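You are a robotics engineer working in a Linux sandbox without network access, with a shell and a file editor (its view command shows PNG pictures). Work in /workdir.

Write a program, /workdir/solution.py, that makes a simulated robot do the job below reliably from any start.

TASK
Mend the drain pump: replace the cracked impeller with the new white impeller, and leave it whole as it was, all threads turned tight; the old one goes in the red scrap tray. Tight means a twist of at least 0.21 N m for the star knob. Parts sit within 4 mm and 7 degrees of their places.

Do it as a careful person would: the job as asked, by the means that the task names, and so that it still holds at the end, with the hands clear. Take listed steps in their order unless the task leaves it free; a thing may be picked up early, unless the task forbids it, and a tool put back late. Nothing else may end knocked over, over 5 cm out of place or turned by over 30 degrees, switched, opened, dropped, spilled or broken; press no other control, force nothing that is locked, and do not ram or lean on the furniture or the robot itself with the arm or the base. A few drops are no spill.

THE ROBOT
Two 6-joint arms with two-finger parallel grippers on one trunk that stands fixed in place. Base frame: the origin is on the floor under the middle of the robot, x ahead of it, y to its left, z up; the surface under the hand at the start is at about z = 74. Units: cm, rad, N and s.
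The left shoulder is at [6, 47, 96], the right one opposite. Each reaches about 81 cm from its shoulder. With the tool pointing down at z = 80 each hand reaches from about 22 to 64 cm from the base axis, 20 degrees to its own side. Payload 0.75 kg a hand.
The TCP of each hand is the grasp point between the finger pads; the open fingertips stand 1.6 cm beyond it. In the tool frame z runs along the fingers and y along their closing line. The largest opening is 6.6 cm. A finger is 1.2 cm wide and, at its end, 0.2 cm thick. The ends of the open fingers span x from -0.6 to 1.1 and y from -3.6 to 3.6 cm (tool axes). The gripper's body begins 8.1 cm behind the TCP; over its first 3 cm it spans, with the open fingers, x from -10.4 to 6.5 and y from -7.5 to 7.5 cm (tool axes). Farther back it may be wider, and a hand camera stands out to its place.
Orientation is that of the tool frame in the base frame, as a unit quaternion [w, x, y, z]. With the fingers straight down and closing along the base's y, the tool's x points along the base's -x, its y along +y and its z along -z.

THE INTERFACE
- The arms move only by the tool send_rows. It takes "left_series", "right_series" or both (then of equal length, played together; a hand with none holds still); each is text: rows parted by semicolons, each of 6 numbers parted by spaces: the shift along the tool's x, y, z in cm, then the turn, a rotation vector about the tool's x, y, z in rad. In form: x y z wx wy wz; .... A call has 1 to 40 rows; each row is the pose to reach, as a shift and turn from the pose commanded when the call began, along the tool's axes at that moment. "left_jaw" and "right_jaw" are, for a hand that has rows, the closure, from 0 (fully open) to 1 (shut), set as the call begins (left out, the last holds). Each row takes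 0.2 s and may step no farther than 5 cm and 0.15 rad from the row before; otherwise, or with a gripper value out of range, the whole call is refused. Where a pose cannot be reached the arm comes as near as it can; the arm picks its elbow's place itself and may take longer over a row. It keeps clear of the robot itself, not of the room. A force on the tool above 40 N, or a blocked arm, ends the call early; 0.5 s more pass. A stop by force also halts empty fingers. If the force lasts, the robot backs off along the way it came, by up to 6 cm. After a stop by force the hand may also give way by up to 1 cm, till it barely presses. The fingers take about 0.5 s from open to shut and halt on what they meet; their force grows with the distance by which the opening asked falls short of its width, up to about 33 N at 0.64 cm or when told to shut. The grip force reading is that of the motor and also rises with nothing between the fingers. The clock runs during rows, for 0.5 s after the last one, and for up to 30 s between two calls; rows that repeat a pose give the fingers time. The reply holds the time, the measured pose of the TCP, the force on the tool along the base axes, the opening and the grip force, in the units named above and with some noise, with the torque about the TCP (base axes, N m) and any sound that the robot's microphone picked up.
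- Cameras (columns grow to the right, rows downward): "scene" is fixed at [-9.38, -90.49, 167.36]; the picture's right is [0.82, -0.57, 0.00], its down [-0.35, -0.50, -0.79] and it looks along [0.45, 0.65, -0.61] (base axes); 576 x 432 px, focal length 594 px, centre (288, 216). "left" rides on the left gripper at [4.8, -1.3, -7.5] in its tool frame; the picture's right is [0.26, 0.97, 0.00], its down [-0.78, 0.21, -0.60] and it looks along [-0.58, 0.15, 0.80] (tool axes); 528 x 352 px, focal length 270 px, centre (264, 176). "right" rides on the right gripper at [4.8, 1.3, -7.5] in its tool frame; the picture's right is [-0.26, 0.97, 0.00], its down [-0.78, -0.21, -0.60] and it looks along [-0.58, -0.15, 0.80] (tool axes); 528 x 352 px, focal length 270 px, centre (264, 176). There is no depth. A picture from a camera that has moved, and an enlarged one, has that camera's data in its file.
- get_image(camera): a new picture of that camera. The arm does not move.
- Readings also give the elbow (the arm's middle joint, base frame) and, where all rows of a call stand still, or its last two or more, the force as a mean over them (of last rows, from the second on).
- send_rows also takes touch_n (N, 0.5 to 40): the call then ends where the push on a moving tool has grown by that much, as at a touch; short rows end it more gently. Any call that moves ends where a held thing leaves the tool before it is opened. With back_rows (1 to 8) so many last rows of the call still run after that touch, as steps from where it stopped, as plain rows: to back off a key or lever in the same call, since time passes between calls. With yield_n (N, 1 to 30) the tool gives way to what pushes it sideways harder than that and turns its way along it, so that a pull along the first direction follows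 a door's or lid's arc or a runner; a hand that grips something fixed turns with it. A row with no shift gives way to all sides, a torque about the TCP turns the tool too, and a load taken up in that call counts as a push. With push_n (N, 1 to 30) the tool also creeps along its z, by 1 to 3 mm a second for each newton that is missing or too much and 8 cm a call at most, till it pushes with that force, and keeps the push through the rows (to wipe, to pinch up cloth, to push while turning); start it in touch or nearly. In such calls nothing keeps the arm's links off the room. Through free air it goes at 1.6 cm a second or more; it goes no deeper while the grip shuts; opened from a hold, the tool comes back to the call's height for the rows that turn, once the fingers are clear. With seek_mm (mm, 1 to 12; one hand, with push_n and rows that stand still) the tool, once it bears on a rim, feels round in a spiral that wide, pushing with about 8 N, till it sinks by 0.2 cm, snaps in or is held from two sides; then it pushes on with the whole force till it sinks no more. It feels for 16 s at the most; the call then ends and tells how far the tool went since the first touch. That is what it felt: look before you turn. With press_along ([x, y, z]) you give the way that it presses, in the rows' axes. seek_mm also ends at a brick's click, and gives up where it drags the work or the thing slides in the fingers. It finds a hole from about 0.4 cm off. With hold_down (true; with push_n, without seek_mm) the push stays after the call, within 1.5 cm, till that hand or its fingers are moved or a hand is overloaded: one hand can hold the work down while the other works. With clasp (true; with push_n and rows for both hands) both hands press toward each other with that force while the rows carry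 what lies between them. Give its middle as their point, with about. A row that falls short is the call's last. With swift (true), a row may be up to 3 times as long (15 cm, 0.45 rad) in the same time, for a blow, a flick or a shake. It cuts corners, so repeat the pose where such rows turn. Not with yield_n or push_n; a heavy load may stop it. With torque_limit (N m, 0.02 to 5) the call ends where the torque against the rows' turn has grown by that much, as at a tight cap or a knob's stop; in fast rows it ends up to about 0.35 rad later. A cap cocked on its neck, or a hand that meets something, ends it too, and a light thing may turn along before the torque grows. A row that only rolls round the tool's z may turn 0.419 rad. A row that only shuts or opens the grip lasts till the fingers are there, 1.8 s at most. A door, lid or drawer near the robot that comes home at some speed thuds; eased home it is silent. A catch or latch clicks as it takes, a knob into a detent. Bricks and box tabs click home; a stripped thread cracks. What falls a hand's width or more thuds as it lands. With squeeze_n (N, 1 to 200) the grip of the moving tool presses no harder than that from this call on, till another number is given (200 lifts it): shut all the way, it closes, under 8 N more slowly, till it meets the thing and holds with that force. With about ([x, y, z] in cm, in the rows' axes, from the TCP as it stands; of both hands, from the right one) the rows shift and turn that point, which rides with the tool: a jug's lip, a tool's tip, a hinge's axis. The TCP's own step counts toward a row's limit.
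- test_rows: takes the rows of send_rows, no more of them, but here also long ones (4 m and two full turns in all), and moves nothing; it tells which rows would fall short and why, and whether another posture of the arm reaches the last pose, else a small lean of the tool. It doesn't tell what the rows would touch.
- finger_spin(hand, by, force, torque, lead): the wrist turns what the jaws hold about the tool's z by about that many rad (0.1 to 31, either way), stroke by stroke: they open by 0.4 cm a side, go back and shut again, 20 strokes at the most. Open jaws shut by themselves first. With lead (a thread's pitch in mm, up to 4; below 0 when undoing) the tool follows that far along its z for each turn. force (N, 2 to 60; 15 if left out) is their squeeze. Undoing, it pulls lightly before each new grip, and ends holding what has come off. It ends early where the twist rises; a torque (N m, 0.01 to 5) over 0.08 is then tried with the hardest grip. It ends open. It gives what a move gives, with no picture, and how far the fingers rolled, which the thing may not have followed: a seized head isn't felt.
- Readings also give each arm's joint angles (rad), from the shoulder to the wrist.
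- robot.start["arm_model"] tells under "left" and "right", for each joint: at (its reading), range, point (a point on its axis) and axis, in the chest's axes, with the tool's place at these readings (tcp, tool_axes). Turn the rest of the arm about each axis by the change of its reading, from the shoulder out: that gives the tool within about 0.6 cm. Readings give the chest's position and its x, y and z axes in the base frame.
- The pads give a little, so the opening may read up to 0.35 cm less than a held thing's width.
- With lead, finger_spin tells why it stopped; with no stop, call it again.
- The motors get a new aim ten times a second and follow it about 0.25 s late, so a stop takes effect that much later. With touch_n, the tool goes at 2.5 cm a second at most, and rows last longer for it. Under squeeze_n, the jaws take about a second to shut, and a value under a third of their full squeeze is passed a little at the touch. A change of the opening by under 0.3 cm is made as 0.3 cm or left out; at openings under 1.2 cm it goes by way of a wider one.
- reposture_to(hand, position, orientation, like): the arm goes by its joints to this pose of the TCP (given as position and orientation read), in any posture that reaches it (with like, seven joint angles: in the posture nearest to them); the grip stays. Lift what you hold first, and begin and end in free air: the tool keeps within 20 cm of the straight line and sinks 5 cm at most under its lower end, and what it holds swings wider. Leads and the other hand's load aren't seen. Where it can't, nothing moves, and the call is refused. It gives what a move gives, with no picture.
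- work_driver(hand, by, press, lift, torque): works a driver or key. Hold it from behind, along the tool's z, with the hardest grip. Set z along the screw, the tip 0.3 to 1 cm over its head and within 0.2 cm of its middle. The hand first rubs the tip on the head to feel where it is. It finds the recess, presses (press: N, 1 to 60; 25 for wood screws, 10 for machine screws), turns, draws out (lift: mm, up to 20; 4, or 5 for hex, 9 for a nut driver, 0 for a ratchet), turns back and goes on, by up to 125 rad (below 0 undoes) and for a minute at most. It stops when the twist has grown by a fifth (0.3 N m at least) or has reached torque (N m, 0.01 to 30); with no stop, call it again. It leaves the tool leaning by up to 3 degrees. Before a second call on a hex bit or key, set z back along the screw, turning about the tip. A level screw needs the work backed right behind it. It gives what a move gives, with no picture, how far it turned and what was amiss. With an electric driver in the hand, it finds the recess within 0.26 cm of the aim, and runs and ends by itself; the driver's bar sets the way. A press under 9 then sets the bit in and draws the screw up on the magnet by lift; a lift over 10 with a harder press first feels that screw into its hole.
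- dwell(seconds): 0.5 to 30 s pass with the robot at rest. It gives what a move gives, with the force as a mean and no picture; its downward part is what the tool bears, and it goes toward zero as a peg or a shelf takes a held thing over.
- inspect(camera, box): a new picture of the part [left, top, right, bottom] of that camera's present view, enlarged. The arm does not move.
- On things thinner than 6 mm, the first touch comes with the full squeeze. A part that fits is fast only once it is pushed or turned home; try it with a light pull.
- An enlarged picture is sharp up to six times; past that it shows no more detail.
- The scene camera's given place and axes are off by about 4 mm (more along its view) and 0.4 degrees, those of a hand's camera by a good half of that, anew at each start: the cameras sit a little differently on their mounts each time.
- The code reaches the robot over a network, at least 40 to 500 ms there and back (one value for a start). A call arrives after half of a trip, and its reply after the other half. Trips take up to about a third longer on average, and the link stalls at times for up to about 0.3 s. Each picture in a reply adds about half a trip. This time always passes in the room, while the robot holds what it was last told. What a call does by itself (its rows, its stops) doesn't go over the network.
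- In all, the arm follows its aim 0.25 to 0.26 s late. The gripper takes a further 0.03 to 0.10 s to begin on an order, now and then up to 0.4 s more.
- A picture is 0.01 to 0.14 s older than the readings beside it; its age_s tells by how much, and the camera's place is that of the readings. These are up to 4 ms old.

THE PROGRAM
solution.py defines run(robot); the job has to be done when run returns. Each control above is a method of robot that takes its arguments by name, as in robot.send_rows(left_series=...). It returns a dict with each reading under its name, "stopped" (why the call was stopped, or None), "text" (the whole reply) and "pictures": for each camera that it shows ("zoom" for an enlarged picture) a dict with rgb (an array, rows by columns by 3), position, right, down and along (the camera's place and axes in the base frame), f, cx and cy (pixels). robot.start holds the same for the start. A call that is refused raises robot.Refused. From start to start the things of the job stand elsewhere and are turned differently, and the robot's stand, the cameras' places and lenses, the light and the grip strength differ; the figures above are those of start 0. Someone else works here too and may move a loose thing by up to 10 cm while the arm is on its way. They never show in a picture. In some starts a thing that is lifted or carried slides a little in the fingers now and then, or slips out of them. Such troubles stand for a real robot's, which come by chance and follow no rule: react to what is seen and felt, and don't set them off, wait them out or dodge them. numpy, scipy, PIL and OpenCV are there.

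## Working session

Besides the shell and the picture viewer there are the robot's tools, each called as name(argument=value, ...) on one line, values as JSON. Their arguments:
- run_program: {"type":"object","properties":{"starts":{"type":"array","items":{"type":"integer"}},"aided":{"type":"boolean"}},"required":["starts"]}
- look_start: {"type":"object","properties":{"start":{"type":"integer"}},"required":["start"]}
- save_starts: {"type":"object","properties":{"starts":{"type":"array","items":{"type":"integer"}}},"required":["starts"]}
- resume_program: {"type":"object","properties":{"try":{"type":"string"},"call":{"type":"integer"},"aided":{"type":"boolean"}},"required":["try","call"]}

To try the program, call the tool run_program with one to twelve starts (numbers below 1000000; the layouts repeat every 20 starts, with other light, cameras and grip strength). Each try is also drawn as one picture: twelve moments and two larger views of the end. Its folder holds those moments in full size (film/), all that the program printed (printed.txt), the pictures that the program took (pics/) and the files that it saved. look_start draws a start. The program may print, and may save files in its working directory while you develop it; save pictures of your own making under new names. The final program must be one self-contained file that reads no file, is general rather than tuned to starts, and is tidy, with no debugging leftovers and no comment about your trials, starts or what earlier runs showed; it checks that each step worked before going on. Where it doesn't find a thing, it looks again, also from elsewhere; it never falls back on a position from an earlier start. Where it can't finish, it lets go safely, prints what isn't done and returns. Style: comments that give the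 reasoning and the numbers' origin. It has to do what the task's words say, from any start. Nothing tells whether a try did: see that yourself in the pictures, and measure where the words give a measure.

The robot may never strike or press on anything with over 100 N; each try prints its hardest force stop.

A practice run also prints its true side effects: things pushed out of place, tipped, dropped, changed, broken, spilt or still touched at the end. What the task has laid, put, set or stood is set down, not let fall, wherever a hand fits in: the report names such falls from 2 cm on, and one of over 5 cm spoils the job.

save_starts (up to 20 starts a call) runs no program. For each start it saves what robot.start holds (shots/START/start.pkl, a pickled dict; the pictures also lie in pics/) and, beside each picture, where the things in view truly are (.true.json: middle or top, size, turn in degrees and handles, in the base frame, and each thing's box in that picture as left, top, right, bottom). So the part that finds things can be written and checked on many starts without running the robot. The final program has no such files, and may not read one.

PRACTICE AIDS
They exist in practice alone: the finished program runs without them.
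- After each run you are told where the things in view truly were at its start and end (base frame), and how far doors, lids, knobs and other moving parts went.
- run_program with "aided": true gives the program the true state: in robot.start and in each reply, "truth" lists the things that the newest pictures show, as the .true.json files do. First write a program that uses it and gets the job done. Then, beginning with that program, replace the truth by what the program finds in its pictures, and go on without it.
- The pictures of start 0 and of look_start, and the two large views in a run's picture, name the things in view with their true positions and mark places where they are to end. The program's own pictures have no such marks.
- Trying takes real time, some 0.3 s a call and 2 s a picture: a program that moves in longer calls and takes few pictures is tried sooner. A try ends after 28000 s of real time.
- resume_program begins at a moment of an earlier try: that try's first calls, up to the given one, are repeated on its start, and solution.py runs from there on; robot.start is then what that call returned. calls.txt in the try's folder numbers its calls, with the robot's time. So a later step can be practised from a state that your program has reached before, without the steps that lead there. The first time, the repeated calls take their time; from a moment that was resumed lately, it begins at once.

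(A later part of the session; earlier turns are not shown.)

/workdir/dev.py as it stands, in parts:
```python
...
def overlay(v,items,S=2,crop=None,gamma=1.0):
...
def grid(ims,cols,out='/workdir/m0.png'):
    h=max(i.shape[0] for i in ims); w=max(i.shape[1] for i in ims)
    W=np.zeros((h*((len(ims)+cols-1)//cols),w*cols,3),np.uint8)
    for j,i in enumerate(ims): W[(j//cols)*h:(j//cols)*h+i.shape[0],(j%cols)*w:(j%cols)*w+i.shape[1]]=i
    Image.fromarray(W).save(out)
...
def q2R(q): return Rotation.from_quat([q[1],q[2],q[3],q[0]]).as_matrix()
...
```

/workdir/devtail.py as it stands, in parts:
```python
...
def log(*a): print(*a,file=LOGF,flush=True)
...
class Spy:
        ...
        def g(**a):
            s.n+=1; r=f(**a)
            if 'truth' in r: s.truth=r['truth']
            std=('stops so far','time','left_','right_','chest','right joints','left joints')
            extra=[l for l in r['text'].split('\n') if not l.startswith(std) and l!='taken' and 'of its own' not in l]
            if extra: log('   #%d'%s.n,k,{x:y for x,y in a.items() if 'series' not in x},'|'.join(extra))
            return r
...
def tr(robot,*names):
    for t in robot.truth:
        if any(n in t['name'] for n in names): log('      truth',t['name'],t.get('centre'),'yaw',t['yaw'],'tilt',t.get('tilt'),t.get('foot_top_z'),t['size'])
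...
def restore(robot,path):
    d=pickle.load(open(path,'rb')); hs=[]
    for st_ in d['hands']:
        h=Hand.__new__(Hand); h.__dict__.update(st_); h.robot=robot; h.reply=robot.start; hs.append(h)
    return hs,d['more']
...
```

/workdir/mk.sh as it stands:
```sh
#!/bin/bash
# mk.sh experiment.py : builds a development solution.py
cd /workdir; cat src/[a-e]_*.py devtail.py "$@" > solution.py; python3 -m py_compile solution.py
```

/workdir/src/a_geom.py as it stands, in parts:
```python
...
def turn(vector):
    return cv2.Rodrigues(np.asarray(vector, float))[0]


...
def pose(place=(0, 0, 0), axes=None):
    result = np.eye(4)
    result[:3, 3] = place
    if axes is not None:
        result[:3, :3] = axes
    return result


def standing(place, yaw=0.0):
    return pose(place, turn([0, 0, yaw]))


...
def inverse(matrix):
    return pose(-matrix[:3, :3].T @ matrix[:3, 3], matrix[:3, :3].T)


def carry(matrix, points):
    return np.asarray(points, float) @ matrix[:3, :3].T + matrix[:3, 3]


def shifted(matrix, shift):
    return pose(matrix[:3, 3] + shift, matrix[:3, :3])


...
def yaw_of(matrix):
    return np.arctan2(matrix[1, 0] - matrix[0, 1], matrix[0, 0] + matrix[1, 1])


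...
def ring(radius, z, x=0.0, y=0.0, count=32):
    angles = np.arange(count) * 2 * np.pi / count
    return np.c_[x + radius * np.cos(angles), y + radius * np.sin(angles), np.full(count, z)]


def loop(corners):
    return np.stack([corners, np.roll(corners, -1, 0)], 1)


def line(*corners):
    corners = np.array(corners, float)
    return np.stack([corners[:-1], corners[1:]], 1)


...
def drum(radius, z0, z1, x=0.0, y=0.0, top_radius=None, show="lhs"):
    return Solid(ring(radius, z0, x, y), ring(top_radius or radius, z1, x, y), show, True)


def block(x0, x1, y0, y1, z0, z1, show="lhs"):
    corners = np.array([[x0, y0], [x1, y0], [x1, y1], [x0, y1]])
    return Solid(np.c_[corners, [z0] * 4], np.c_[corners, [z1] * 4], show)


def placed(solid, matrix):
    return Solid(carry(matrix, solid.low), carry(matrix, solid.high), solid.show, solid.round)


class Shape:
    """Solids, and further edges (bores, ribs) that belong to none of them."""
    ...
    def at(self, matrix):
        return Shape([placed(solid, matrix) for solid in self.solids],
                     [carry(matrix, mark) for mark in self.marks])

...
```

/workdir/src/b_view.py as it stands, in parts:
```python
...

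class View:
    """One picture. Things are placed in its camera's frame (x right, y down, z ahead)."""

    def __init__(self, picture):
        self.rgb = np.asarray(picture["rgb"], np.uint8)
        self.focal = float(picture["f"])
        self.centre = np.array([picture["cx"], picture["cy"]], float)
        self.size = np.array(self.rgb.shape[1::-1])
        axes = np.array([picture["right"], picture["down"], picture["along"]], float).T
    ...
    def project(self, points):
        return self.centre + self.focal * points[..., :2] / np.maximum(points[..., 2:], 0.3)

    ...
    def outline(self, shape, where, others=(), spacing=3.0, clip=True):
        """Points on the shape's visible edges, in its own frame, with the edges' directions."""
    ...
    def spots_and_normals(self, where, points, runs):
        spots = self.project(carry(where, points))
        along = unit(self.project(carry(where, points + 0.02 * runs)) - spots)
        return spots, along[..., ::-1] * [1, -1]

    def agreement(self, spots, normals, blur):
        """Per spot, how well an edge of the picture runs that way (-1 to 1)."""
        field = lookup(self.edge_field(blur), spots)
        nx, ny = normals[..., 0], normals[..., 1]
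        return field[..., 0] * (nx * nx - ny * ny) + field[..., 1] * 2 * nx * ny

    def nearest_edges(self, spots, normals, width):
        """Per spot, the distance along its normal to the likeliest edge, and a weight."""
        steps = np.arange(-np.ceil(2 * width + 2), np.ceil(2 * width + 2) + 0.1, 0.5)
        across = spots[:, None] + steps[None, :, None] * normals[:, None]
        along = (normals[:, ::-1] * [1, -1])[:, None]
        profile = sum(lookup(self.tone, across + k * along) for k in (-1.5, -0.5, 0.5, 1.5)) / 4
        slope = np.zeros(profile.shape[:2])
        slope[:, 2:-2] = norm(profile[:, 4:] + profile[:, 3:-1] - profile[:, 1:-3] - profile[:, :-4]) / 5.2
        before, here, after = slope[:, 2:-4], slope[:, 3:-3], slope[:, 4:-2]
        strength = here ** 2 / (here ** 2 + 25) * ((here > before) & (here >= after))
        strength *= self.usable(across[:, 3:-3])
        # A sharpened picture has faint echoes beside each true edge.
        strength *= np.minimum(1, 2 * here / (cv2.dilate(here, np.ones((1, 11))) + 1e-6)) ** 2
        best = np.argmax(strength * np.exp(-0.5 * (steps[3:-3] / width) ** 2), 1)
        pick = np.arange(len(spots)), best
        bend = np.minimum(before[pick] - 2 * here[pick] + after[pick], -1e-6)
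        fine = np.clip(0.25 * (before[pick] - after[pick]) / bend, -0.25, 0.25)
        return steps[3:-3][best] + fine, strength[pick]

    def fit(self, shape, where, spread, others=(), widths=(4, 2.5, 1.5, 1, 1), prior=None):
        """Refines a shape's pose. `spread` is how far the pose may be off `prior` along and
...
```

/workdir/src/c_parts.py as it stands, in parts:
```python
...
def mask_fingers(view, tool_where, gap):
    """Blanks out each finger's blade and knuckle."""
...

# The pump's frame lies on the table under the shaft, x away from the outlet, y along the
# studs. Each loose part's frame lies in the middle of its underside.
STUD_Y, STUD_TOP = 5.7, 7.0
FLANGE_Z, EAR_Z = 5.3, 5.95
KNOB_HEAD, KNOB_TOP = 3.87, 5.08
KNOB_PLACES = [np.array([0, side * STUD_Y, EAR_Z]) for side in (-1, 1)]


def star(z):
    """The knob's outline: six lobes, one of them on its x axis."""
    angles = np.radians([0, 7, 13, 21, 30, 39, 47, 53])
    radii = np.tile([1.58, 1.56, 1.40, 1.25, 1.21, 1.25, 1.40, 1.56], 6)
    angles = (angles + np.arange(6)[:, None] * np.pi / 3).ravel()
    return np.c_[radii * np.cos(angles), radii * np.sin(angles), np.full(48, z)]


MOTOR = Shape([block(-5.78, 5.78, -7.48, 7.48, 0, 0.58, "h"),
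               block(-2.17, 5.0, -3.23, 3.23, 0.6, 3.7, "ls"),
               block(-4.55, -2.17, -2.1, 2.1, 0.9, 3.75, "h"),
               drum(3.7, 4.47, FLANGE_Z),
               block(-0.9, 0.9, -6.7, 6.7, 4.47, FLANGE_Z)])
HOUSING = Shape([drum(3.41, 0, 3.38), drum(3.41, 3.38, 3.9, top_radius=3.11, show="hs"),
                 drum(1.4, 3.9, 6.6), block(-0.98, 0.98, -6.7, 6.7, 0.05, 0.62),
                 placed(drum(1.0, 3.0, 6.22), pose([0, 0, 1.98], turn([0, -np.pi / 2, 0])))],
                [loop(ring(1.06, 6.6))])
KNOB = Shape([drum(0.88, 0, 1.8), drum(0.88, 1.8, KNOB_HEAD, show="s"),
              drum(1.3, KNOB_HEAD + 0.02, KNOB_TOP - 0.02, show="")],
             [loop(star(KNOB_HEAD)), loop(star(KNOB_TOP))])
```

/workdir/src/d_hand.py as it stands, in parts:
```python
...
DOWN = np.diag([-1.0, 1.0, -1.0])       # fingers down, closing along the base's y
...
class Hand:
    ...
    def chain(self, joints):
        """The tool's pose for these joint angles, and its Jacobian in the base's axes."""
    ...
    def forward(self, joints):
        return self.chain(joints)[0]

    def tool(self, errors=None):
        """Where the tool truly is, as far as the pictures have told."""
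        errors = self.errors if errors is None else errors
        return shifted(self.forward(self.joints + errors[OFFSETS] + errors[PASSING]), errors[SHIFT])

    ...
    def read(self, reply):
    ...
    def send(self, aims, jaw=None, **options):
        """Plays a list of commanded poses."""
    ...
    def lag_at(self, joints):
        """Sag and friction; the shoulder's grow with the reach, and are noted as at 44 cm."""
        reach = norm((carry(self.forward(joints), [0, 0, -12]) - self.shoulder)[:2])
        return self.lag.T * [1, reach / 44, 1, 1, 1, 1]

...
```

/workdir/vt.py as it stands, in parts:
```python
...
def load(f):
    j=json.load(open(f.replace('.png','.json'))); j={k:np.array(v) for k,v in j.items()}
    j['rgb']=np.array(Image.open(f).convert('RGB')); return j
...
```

```bash
cd /workdir && python3 - <<'EOF'
import re
s=open('src/c_parts.py').read()
head=s[:s.index("# The pump's frame lies")]
tail='''# The pump's frame lies on the table under the shaft, x away from the outlet, y along the
# studs. Each loose part's frame lies in the middle of its underside.
STUD_Y, FLANGE_Z, EAR_Z = 5.7, 5.3, 5.95


def flange(z):
    """The flange's outline: a disc with two round-cornered arms for the studs."""
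    half = np.vstack([arc(3.71, -1.285, 1.285, count=15), arc(0.7, 0, np.pi / 2, 0.33, 6.04),
                      arc(0.7, np.pi / 2, np.pi, -0.33, 6.04)])
    return loop(np.c_[np.vstack([half, -half]), np.full(2 * len(half), z)])


def star(z):
    """The knob's outline: six lobes, one of them on its x axis."""
    angles = np.radians([0, 7, 13, 21, 30, 39, 47, 53])
    radii = np.tile([1.58, 1.56, 1.40, 1.25, 1.21, 1.25, 1.40, 1.56], 6)
    angles = (angles + np.arange(6)[:, None] * np.pi / 3).ravel()
    return loop(np.c_[radii * np.cos(angles), radii * np.sin(angles), np.full(48, z)])


def bar_edge(x):
    """One side of one of the guard's five bars."""
    y = np.sqrt(2.24 ** 2 - x ** 2)
    return line([x, -y, 2.9], [x, y, 2.9])


MOTOR = Shape([block(-5.78, 5.78, -7.48, 7.48, 0, 0.58, "h"),           # plate
               block(-2.17, 5.0, -3.23, 3.23, 0.6, 3.7, "ls"),          # core
               block(-4.55, -2.17, -2.1, 2.1, 0.9, 3.75, "h"),          # coil
               drum(3.71, 4.5, FLANGE_Z, show="s"), block(-0.9, 0.9, -6.5, 6.5, 4.5, FLANGE_Z, ""),
               drum(0.3, FLANGE_Z, 6.89, y=-STUD_Y, show="hs"),
               drum(0.3, FLANGE_Z, 6.89, y=STUD_Y, show="hs")],
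              [flange(4.5), flange(FLANGE_Z), loop(ring(2.93, FLANGE_Z)), loop(ring(2.75, 5.8))])
HOUSING_SHAPE = Shape([drum(3.41, 0, 3.38), drum(3.41, 3.38, 3.9, top_radius=3.11, show="hs"),
                       drum(1.4, 3.9, 6.6), block(-0.98, 0.98, -6.7, 6.7, 0.05, 0.62),
                       placed(drum(1.0, 3.0, 6.22), pose([0, 0, 1.98], turn([0, -np.pi / 2, 0])))],
                      [loop(ring(1.06, 6.6)), loop(ring(0.38, 0.62, y=-STUD_Y)),
                       loop(ring(0.38, 0.62, y=STUD_Y))])
KNOB_SHAPE = Shape([drum(0.88, 0, 1.8), drum(0.88, 1.8, 3.87, show="s"), drum(1.3, 3.89, 5.06, show="")],
                   [star(3.87), star(5.08)])
GUARD_SHAPE = Shape([drum(2.555, 0, 2.9)], [loop(ring(2.24, 2.9))]
                    + [bar_edge(0.8 * bar + side) for bar in range(-2, 3) for side in (-0.2, 0.2)])
IMPELLER_SHAPE = Shape([drum(1.905, 0, 0.3), drum(0.675, 0.3, 1.9)]
                       + [placed(block(0.675, 1.89, -0.145, 0.145, 0.3, 1.69),
                                 standing([0, 0, 0], vane * np.pi / 2)) for vane in range(4)])
TRAY_SHAPE = Shape([block(-5.5, 5.5, -6.5, 6.5, 0, 2.5, "lh")],
                   [loop(block(-5.2, 5.2, -6.2, 6.2, 0, 2.5).high)])


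class Part:
    """`period`: the turn after which it looks the same. `seat`: its place on the pump.
    `entry`: how far over the seat it meets the stud, shaft or ring that guides it.
    `grip`: the TCP's height over its underside. `width`: across the grip.
    `opening`: of the jaws on the way to it."""

    def __init__(self, name, shape, period, seat=(0, 0, 0), entry=0.0, grip=0.0, width=0.0,
                 opening=6.6, squeeze=25):
        self.name, self.shape, self.period, self.seat = name, shape, period, pose(seat)
        self.entry, self.grip, self.width = entry, grip, width
        self.opening, self.squeeze = opening, squeeze


PUMP = Part("pump", MOTOR, 2 * np.pi, grip=11.2, width=2.8, opening=4.6, squeeze=200)
KNOBS = [Part(name, KNOB_SHAPE, np.pi / 3, (0, side * STUD_Y, EAR_Z), 1.05, 5.15, 3.16, 4.2, 15)
         for name, side in (("first knob", -1), ("second knob", 1))]
HOUSING = Part("housing", HOUSING_SHAPE, 2 * np.pi, (0, 0, FLANGE_Z), 1.7, 5.9, 2.8, 4.6, 25)
GUARD = Part("lint guard", GUARD_SHAPE, np.pi, (0, 0, FLANGE_Z), 0.5, 2.6, 5.1, 6.6, 12)
OLD, NEW = (Part(name, IMPELLER_SHAPE, np.pi / 2, (0, 0, 5.6), 1.4, 2.05, 3.8, 5.0, 200)
            for name in ("cracked impeller", "white impeller"))
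TRAY = Part("red tray", TRAY_SHAPE, np.pi)
'''
open('src/c_parts.py','w').write(head+tail)
s=open('src/a_geom.py').read()
s=s.replace('''def loop(corners):''','''def arc(radius, start, end, x=0.0, y=0.0, count=5):
    angles = np.linspace(start, end, count)
    return np.c_[x + radius * np.cos(angles), y + radius * np.sin(angles)]


def loop(corners):''')
open('src/a_geom.py','w').write(s)
s=open('src/b_view.py').read()
s=s.replace('''    def nearest_edges(self''','''    def search(self, shape, camera, middle, radius, postures, others=(), count=4):
        """The likeliest few poses of a shape that lies level with `middle`, within `radius`
        of it, in one of `postures` (poses about that point). `camera` is in the base frame."""
        world, found = inverse(camera), []
        tiles = int(np.ceil(radius / 4))     # within one tile the outline hardly changes
        half = radius / tiles
        for tile in square(np.arange(1 - tiles, tiles, 2) * half) + middle:
            seen = carry(world, tile)
            if seen[2] < 4 or (np.abs(self.project(seen) - self.centre) > self.size * 0.7).any():
                continue
            step = 2.0 * seen[2] / self.focal
            shifts = square(np.arange(-(half // step), half // step + 1) * step) @ world[:3, :3].T
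            for posture in postures:
                where = world @ shifted(posture, tile)
                points, runs = self.outline(shape, where, others, spacing=4, clip=False)
                if len(points) < 15:
                    continue
                every = len(points) // 100 + 1
                points, runs = points[::every], runs[::every]
                spots = self.project(carry(where, points) + shifts[:, None])
                scores = self.agreement(spots, self.spots_and_normals(where, points, runs)[1], 2.0).mean(1)
                found.append((scores.max(), shifted(where, shifts[scores.argmax()])))
        return [where for _, where in sorted(found, key=lambda entry: -entry[0])[:count]]

    def nearest_edges(self''')
s=s.replace('''class View:''','''def square(steps):
    """A level grid of points."""
    x, y = np.meshgrid(steps, steps)
    return np.c_[x.ravel(), y.ravel(), np.zeros(x.size)]


class View:''')
open('src/b_view.py','w').write(s)
EOF
cat > s1.py <<'EOF'
from dev import *
import time,sys
def truth(s):
    T={}
    for f in glob.glob(f'shots/{s}/pics/*.true.json'):
        j=json.load(open(f))
        for t in (j if isinstance(j,list) else j.get('things',j)):
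            if isinstance(t,dict): T[t['name']]=t
    return T
ALL=MOTOR+HOUSING_SHAPE.at(HOUSING.seat)+Shape(KNOB_SHAPE.solids).at(KNOBS[0].seat)+Shape(KNOB_SHAPE.solids).at(KNOBS[1].seat)
ims=[]
for s in range(0,20,2):
    S=pickle.load(open(f'shots/{s}/start.pkl','rb')); T=truth(s)
    side='right'
    v=View(S['pictures'][side]); tool=pose(S[side+'_position'],q2R(S[side+'_orientation'])); mask_fingers(v,inverse(v.given)@tool,6.6); items=[]
    for nm,sh,per,z,mid in (('pump motor',ALL,2*np.pi,74,[50,-12]),('white impeller',IMPELLER_SHAPE,np.pi/2,74.5,[50,-38]),('red scrap tray',TRAY_SHAPE,np.pi,74,[52,12])):
        t=time.time(); c=v.search(sh,v.given,np.r_[mid,z],12,[standing([0,0,0],a) for a in np.arange(0,per-.01,np.pi/12)]); t=time.time()-t
        F=[v.fit(sh,w,[1,1,1,.06,.06,.2],widths=(5,4,2.5,1.5,1,1)) for w in c]
        if not F: continue
        f=max(F,key=lambda f:f.share*f.count); items.append((sh,f.where)); W=v.given@f.where
        print(s,nm,'%.1fs'%t,[(round(g.share,2),g.count) for g in F],W[:3,3],'%.2f'%yaw_of(W),T.get(nm,{}).get('centre'))
    ims.append(overlay(v,items,S=1))
grid(ims[:9],3)
EOF
export OMP_NUM_THREADS=1 OPENBLAS_NUM_THREADS=1; python3 s1.py
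```

```text
0 pump motor 0.8s [(np.float64(0.8), 381), (np.float64(0.72), 374), (np.float64(0.53), 361), (np.float64(0.49), 334)] [49.909 -8.744 75.036] 0.03 [49.0, -9.0, 77.5]
0 white impeller 0.1s [(np.float64(0.3), 80), (np.float64(0.29), 81), (np.float64(0.29), 79), (np.float64(0.32), 79)] [ 47.712 -30.564  74.581] 1.32 [50.6, -42.1, 75.8]
0 red scrap tray 0.2s [(np.float64(0.38), 134), (np.float64(0.43), 120), (np.float64(0.5), 55), (np.float64(0.4), 36)] [62.251  1.012 74.324] 3.12 [53.0, 16.0, 75.2]
2 pump motor 1.1s [(np.float64(0.86), 176), (np.float64(0.77), 182), (np.float64(0.2), 456), (np.float64(0.15), 496)] [49.694 -9.008 74.974] -0.03 [49.0, -9.0, 77.5]
2 white impeller 0.1s [(np.float64(0.78), 94), (np.float64(0.26), 94), (np.float64(0.23), 99), (np.float64(0.78), 92)] [ 53.679 -30.96   74.724] -0.03 [53.0, -30.5, 75.8]
2 red scrap tray 0.3s [(np.float64(0.16), 159), (np.float64(0.2), 99), (np.float64(0.13), 138), (np.float64(0.13), 126)] [49.277  1.258 74.223] 0.00 [53.0, 16.0, 75.2]
4 pump motor 0.8s [(np.float64(0.7), 348), (np.float64(0.8), 348), (np.float64(0.8), 346), (np.float64(0.48), 324)] [49.982 -7.633 74.661] 0.06 [49.0, -9.0, 77.5]
4 white impeller 0.1s [(np.float64(0.27), 76), (np.float64(0.33), 84), (np.float64(0.3), 73), (np.float64(0.28), 75)] [ 50.308 -27.161  74.567] 1.11 [46.5, -37.2, 75.8]
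4 red scrap tray 0.2s [(np.float64(0.54), 114), (np.float64(0.42), 107), (np.float64(0.36), 100), (np.float64(0.56), 106)] [59.579  0.374 74.18 ] 1.68 [53.0, 16.0, 75.2]
6 pump motor 0.7s [(np.float64(0.86), 334), (np.float64(0.74), 324), (np.float64(0.53), 322), (np.float64(0.85), 332)] [48.29  -5.941 74.611] -0.03 [49.0, -9.0, 77.5]
6 white impeller 0.1s [(np.float64(0.32), 73), (np.float64(0.18), 82), (np.float64(0.21), 79), (np.float64(0.19), 79)] [ 58.885 -26.484  74.49 ] 1.12 [46.1, -36.7, 75.7]
6 red scrap tray 0.2s [(np.float64(0.46), 98), (np.float64(0.48), 95), (np.float64(0.37), 107), (np.float64(0.39), 125)] [64.245 -0.166 74.315] 0.90 [53.0, 16.0, 75.2]
8 pump motor 1.0s [(np.float64(0.88), 299), (np.float64(0.76), 320), (np.float64(0.53), 333), (np.float64(0.62), 326)] [ 48.882 -18.462  73.852] 0.03 [49.0, -19.0, 77.5]
8 white impeller 0.1s [(np.float64(0.3), 87), (np.float64(0.3), 85), (np.float64(0.26), 81), (np.float64(0.34), 93)] [ 48.487 -26.035  74.597] 0.05 [50.7, -48.3, 75.8]
8 red scrap tray 0.2s [(np.float64(0.69), 77), (np.float64(0.71), 80), (np.float64(0.79), 73), (np.float64(0.77), 74)] [53.079  6.008 73.785] 1.62 [53.0, 6.0, 75.2]
10 pump motor 0.9s [(np.float64(0.85), 290), (np.float64(0.85), 289), (np.float64(0.74), 297), (np.float64(0.75), 299)] [48.785 -9.421 73.721] -0.09 [49.0, -9.0, 77.5]
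10 white impeller 0.1s [(np.float64(0.82), 81), (np.float64(0.82), 79), (np.float64(0.25), 83), (np.float64(0.25), 88)] [ 50.416 -30.972  74.287] 1.45 [53.0, -30.5, 75.8]
10 red scrap tray 0.2s [(np.float64(0.37), 48), (np.float64(0.54), 51), (np.float64(0.53), 50), (np.float64(0.51), 50)] [53.611 15.907 74.086] 1.25 [50.4, 20.2, 75.2]
12 pump motor 1.0s [(np.float64(0.88), 127), (np.float64(0.3), 218), (np.float64(0.21), 382), (np.float64(0.26), 293)] [ 47.999 -10.849  74.766] -0.02 [49.0, -14.0, 77.5]
12 white impeller 0.1s [(np.float64(0.77), 83), (np.float64(0.77), 83), (np.float64(0.24), 96), (np.float64(0.26), 98)] [ 50.724 -41.733  74.256] 0.42 [53.1, -45.5, 75.8]
12 red scrap tray 0.3s [(np.float64(0.13), 166), (np.float64(0.19), 104), (np.float64(0.07), 48), (np.float64(0.1), 38)] [43.837  2.936 73.912] 3.01 [52.6, 15.1, 75.2]
14 pump motor 1.1s [(np.float64(0.91), 318), (np.float64(0.8), 333), (np.float64(0.66), 336), (np.float64(0.64), 324)] [48.118 -7.039 73.85 ] 0.03 [49.0, -9.0, 77.5]
14 white impeller 0.1s [(np.float64(0.89), 83), (np.float64(0.91), 83), (np.float64(0.89), 83), (np.float64(0.26), 95)] [ 52.452 -28.206  74.195] 1.58 [53.0, -30.5, 75.8]
14 red scrap tray 0.3s [(np.float64(0.14), 149), (np.float64(0.56), 87), (np.float64(0.55), 85), (np.float64(0.42), 83)] [60.075  0.939 73.976] 1.11 [51.4, 20.8, 75.2]
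16 pump motor 1.5s [(np.float64(0.83), 478), (np.float64(0.79), 488), (np.float64(0.55), 473), (np.float64(0.54), 449)] [ 49.949 -15.149  73.738] 0.01 [49.0, -14.0, 77.5]
16 white impeller 0.2s [(np.float64(0.85), 104), (np.float64(0.84), 104), (np.float64(0.29), 113), (np.float64(0.87), 103)] [ 54.475 -36.635  74.896] 1.57 [53.0, -35.5, 75.8]
16 red scrap tray 0.2s [(np.float64(0.4), 107), (np.float64(0.35), 104), (np.float64(0.38), 78), (np.float64(0.4), 105)] [53.494  0.192 73.635] 2.74 [53.0, 11.0, 75.2]
18 pump motor 0.9s [(np.float64(0.88), 411), (np.float64(0.77), 411), (np.float64(0.56), 425), (np.float64(0.57), 404)] [ 50.243 -14.46   75.129] -0.03 [49.0, -14.0, 77.5]
18 white impeller 0.1s [(np.float64(0.22), 43), (np.float64(0.29), 72), (np.float64(0.38), 37), (np.float64(0.23), 50)] [ 60.044 -36.794  74.563] -0.02 [56.4, -45.3, 75.8]
18 red scrap tray 0.2s [(np.float64(0.35), 92), (np.float64(0.26), 86), (np.float64(0.36), 83), (np.float64(0.38), 77)] [51.645  8.37  73.708] 2.85 [53.0, 11.0, 75.2]
```

View /workdir/m0.png

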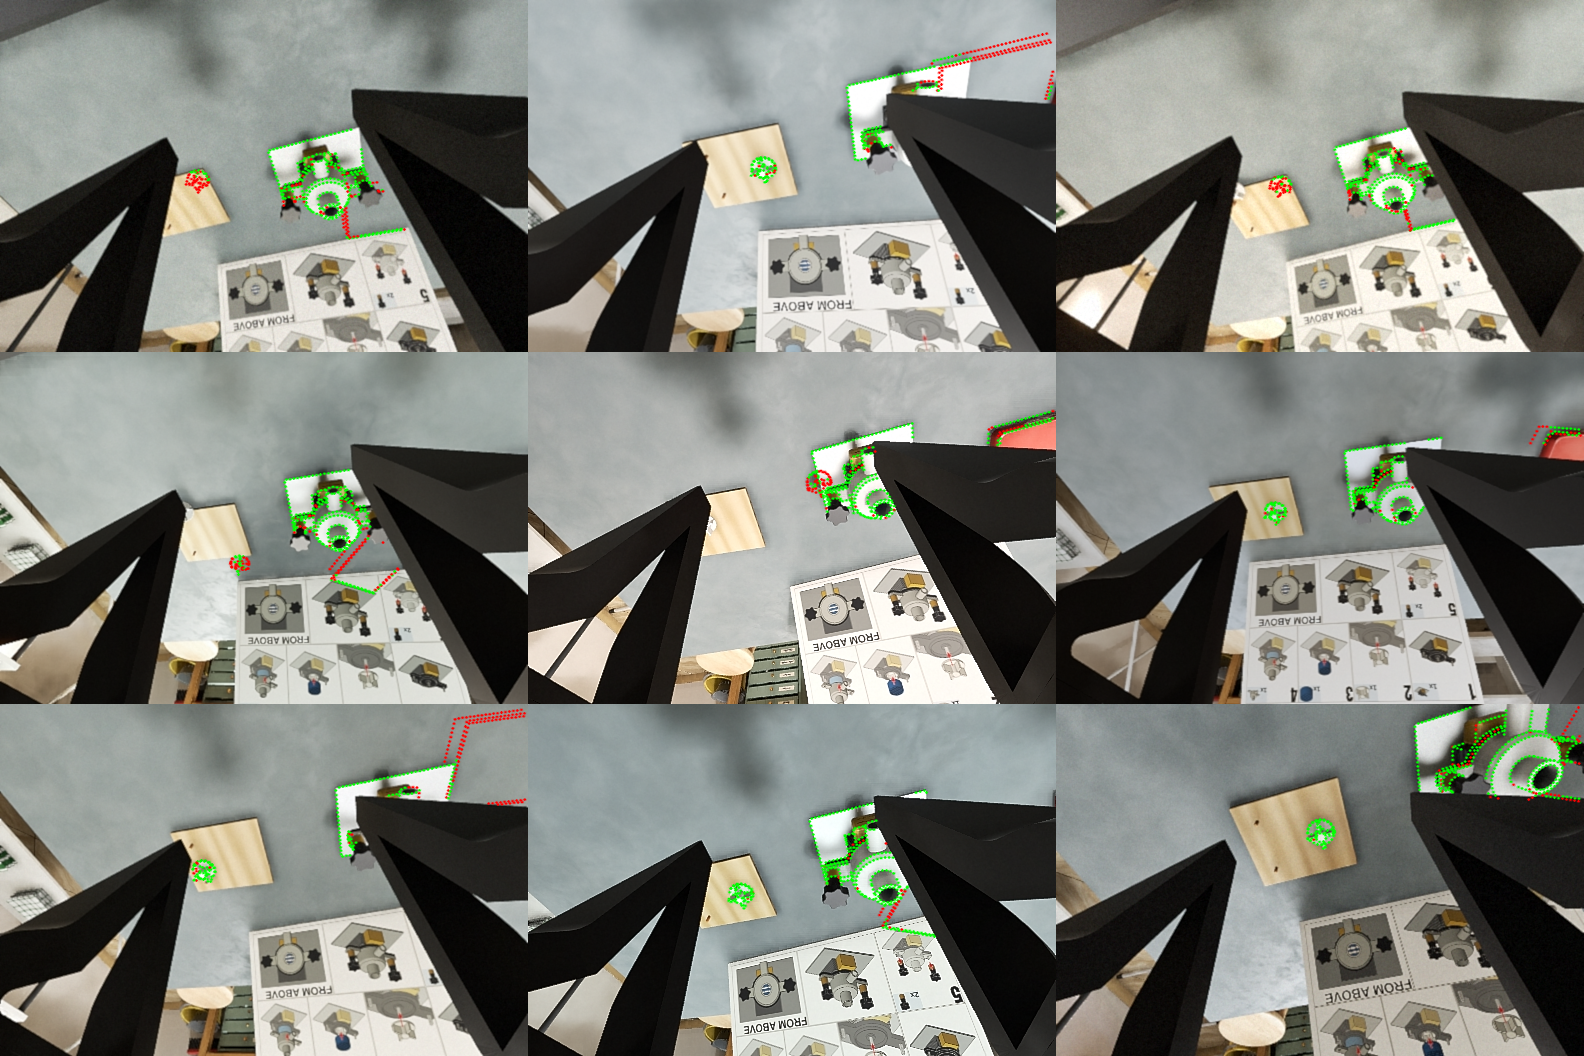

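```bash
cd /workdir && cat > exp10.py <<'EOF'
def leaning(tip,heading,lean,roll=0):
    R=turn([0,0,heading])@turn([0,-lean,0])@DOWN@turn([0,0,roll])
    return pose(tip,R)@pose([-0.36,0,-1.58])
def run(robot):
    robot=Spy(robot); (H,L),_=restore(robot,'/workdir/runs/018_start14/ck_two.pkl'); robot.n=243; r=np.radians
    rng=np.random.default_rng(0); D=[]
    q0=H.joints.copy(); base=H.joints+H.lag_at(H.joints)[0]
    def rec(qc):
        n=int(np.abs(qc-rec.last).max()/0.01)+1
        H.send([H.forward(rec.last+(qc-rec.last)*(i+1)/n) for i in range(n)]+[H.forward(qc)]*4); rec.last=qc
        J=H.chain(H.joints)[1]; W=np.r_[H.force/100,H.reply['right_moment']]
        D.append((qc-H.joints,J.T@W)); log(qc-H.joints,J.T@W,H.force,H.reply['right_moment'],H.tool()[:3,3])
    rec.last=base
    J=H.chain(H.joints)[1]; K=np.array([80,80,80,20,20,20.])
    for F in ([0,0,-4],[0,0,-8],[0,0,-12],[3,0,-12],[-3,0,-12],[0,3,-12],[0,-3,-12],[0,0,-16],[0,0,-20],[0,0,-8],[0,0,0]):
        rec(base+J[:3].T@F/100/K)
    pickle.dump(D,open('D.pkl','wb'))
    A=np.array(D)
    for j in range(6): log(j,np.polyfit(A[:,0,j],A[:,1,j],1))
    tr(robot,'motor')
EOF
./mk.sh exp10.py
```

```text
(no output)
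```

resume_program(try="018_start14", call=243, aided=true)

```text
start 14: the program crashed; ended at 554 s after 6 calls; force stops 1, the hardest at 42 N; side effects: dp motor is still touched; picture: runs/019_start14/film.png
truly, at the start (base frame, cm): pump motor middle [49.0, -9.0, 77.5], turned -90.0 degrees; pump housing middle [47.6, -9.0, 82.6], turned -90.0 degrees; white impeller middle [53.0, -30.5, 75.8], turned -90.0 degrees; star knob middle [49.0, -3.3, 82.5], turned -90.0 degrees; star knob middle [49.0, -14.7, 82.5], turned -90.0 degrees; scrap top [51.4, 20.8, 74.4], turned -78.0 degrees; red scrap tray middle [51.4, 20.8, 75.2], turned -78.0 degrees; spares board middle [53.0, -34.0, 75.1], turned -90.0 degrees
truly, at the end (base frame, cm): pump motor middle [36.1, -14.9, 77.5], turned -90.0 degrees; lint guard middle [42.5, -28.7, 75.4], turned -90.0 degrees; white impeller middle [53.0, -30.5, 75.8], turned -90.0 degrees; cracked impeller middle [36.1, -14.9, 80.6], turned -90.0 degrees; scrap top [51.4, 20.8, 74.4], turned -78.0 degrees; spares board middle [53.0, -34.0, 75.1], turned -90.0 degrees; red scrap tray middle [51.4, 20.8, 75.2], turned -78.0 degrees; drain pump leaflet middle [77.9, -19.4, 87.3], turned -83.0 degrees
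Traceback (most recent call last):
  File "solution.py", line 776, in run
    rec(base+J[:3].T@F/100/K)
    ~~~^^^^^^^^^^^^^^^^^^^^^^
  File "solution.py", line 770, in rec
    H.send([H.forward(rec.last+(qc-rec.last)*(i+1)/n) for i in range(n)]+[H.forward(qc)]*4); rec.last=qc
    ~~~~~~^^^^^^^^^^^^^^^^^^^^^^^^^^^^^^^^^^^^^^^^^^^^^^^^^^^^^^^^^^^^^^^^^^^^^^^^^^^^^^^^^
  File "solution.py", line 626, in send
    self.read(self.robot.send_rows(**options))
              ~~~~~~~~~~~~~~~~~~~~^^^^^^^^^^^
  File "solution.py", line 728, in g
    s.n+=1; r=f(**a)
              ~^^^^^
Refused: row 1 steps farther than a row can; nothing moved
```

```bash
cd /workdir && cat runs/019_start14/log.txt
```

```text
[ 0.001  0.018  0.009 -0.017 -0.025  0.001] [ 0.079 -3.989 -1.572  0.578  1.694  0.137] [-1.1 -0.9 10.7] [0.16, 0.18, 0.03] [ 35.939 -17.027  80.981]
[ 0.001  0.038  0.021 -0.031 -0.045 -0.004] [-0.027 -9.635 -4.656  1.661  3.792  0.333] [-0.3 -0.6 24.8] [0.32, 0.44, 0.07] [ 36.097 -17.059  80.931]
[ 0.001  0.058  0.033 -0.044 -0.071 -0.006] [  0.171 -14.711  -7.185   2.456   5.687   0.3  ] [-0.9 -0.5 37.2] [0.5, 0.38, 0.06] [ 36.188 -17.047  80.943]
[-0.01   0.055  0.02  -0.032 -0.076 -0.027] [  1.105 -13.341  -4.775   2.005   6.257   1.032] [-5.1 -1.7 37.4] [0.51, 1.33, 0.13] [ 36.41  -17.103  80.931]
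   #248 send_rows {} stopped in row 6 (right hand): the force on the tool passed its limit at 42 N (the readings are from after the stop); the commanded pose is now the measured one
[ 0.017  0.066  0.039 -0.065 -0.055 -0.034] [-0.086 -0.516 -0.113  0.056  0.201  0.05 ] [-0.2 -0.5  1.6] [-0.01, 0.07, 0.01] [ 36.155 -17.296  80.883]
```

```bash
cd /workdir && sed -i 's/K=np.array(\[80,80,80,20,20,20.\])/K=np.array([200,250,230,55,80,40.])/; s/for F in (.*):/for F in ([0,0,-5],[0,0,-10],[0,0,-20],[5,0,-20],[-5,0,-20],[5,0,-20],[0,4,-20],[0,-4,-20],[-6,0,-20],[0,0,-26],[0,0,-8],[0,0,0]):/' exp10.py && ./mk.sh exp10.py
```

```text
(no output)
```

resume_program(try="018_start14", call=243, aided=true)

```text
start 14: the program ran to its end; ended at 566 s after 12 calls; force stops 0; side effects: none; picture: runs/020_start14/film.png
truly, at the start (base frame, cm): pump motor middle [49.0, -9.0, 77.5], turned -90.0 degrees; pump housing middle [47.6, -9.0, 82.6], turned -90.0 degrees; white impeller middle [53.0, -30.5, 75.8], turned -90.0 degrees; star knob middle [49.0, -3.3, 82.5], turned -90.0 degrees; star knob middle [49.0, -14.7, 82.5], turned -90.0 degrees; scrap top [51.4, 20.8, 74.4], turned -78.0 degrees; red scrap tray middle [51.4, 20.8, 75.2], turned -78.0 degrees; spares board middle [53.0, -34.0, 75.1], turned -90.0 degrees
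truly, at the end (base frame, cm): pump motor middle [36.1, -14.9, 77.5], turned -90.0 degrees; lint guard middle [42.5, -28.7, 75.4], turned -90.0 degrees; pump housing middle [29.0, -41.7, 77.3], turned -91.0 degrees; white impeller middle [53.0, -30.5, 75.8], turned -90.0 degrees; star knob middle [30.4, -30.7, 76.5], turned -132.0 degrees; star knob middle [34.3, -32.2, 75.3], turned -90.0 degrees; cracked impeller middle [36.1, -14.9, 80.6], turned -90.0 degrees; scrap top [51.4, 20.8, 74.4], turned -78.0 degrees; spares board middle [53.0, -34.0, 75.1], turned -90.0 degrees; red scrap tray middle [51.4, 20.8, 75.2], turned -78.0 degrees; drain pump leaflet middle [77.9, -19.4, 87.3], turned -83.0 degrees
```

```bash
cd /workdir && cat runs/020_start14/log.txt
```

```text
[ 0.001  0.004  0.003 -0.008 -0.011  0.001] [-0.045 -1.438 -0.545  0.232  0.491  0.009] [-0.6 -0.4  3.7] [0.02, -0.06, -0.1] [ 35.833 -17.     80.959]
[ 0.001  0.012  0.008 -0.017 -0.018  0.003] [ 0.214 -3.116 -1.66   0.529  1.2   -0.004] [-0.1  0.6  7.6] [0.09, -0.01, 0.0] [ 35.882 -16.996  80.965]
[ 0.001  0.028  0.016 -0.026 -0.034  0.003] [-0.394 -7.37  -4.207  1.408  2.536  0.055] [ 1.5  0.1 17.8] [0.22, 0.07, 0.02] [ 35.866 -17.029  80.918]
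[ 0.001  0.028  0.009 -0.016 -0.035 -0.003] [ 0.466 -6.197 -2.473  0.993  2.856  0.402] [-1.7 -0.3 17. ] [0.25, 0.52, 0.06] [ 36.18  -17.266  80.94 ]
[ 0.016  0.031  0.024 -0.035 -0.023 -0.01 ] [-1.881 -8.103 -5.105  1.99   2.27   0.466] [ 4.8 -1.3 19.9] [0.05, 0.52, -0.07] [ 36.091 -17.286  80.849]
[ 0.003  0.026  0.015 -0.009 -0.035 -0.02 ] [ 0.384 -6.373 -2.31   0.974  2.896  0.415] [-2.3 -1.  17.7] [0.23, 0.51, 0.02] [ 36.335 -17.276  80.935]
[ 0.012  0.025  0.018 -0.025 -0.025 -0.011] [-0.974 -7.212 -4.334  1.697  2.311  0.461] [ 3.1  0.  18. ] [0.04, 0.52, -0.06] [ 36.197 -17.157  80.876]
[ 0.002  0.029  0.021 -0.032 -0.035 -0.011] [-0.653 -7.833 -4.462  1.776  2.879  0.569] [ 2.5  0.2 20. ] [0.19, 0.7, 0.02] [ 36.227 -17.232  80.922]
[ 0.019  0.032  0.026 -0.035 -0.024 -0.016] [-1.981 -8.066 -5.028  2.086  2.306  0.521] [ 4.6 -1.5 19.8] [0.16, 0.51, -0.17] [ 36.093 -17.339  80.859]
[ 0.01   0.038  0.022 -0.03  -0.042 -0.016] [-0.855 -9.089 -4.528  1.817  3.414  0.609] [ 1.4 -1.6 24. ] [0.22, 0.77, 0.05] [ 36.119 -17.33   80.872]
[ 0.01   0.011  0.006 -0.009 -0.013 -0.006] [-0.473 -3.156 -1.604  0.636  0.994  0.167] [ 0.6 -0.8  8.2] [-0.02, 0.17, -0.05] [ 36.125 -17.298  80.978]
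[ 0.008 -0.002 -0.001  0.004 -0.006 -0.006] [ 0.131 -0.028  0.038  0.05   0.035  0.061] [-0.3  0.4  0.2] [-0.04, 0.02, -0.08] [ 35.942 -17.189  81.049]
0 [-108.365    0.254]
1 [-238.988   -0.414]
2 [-199.414   -0.268]
3 [-53.243   0.124]
4 [-91.648  -0.275]
5 [-24.95    0.115]
      truth pump motor [36.1, -14.9, 77.5] yaw -90.0 tilt 0 [74.0, 81.0] [15.0, 11.6, 7.0]
```

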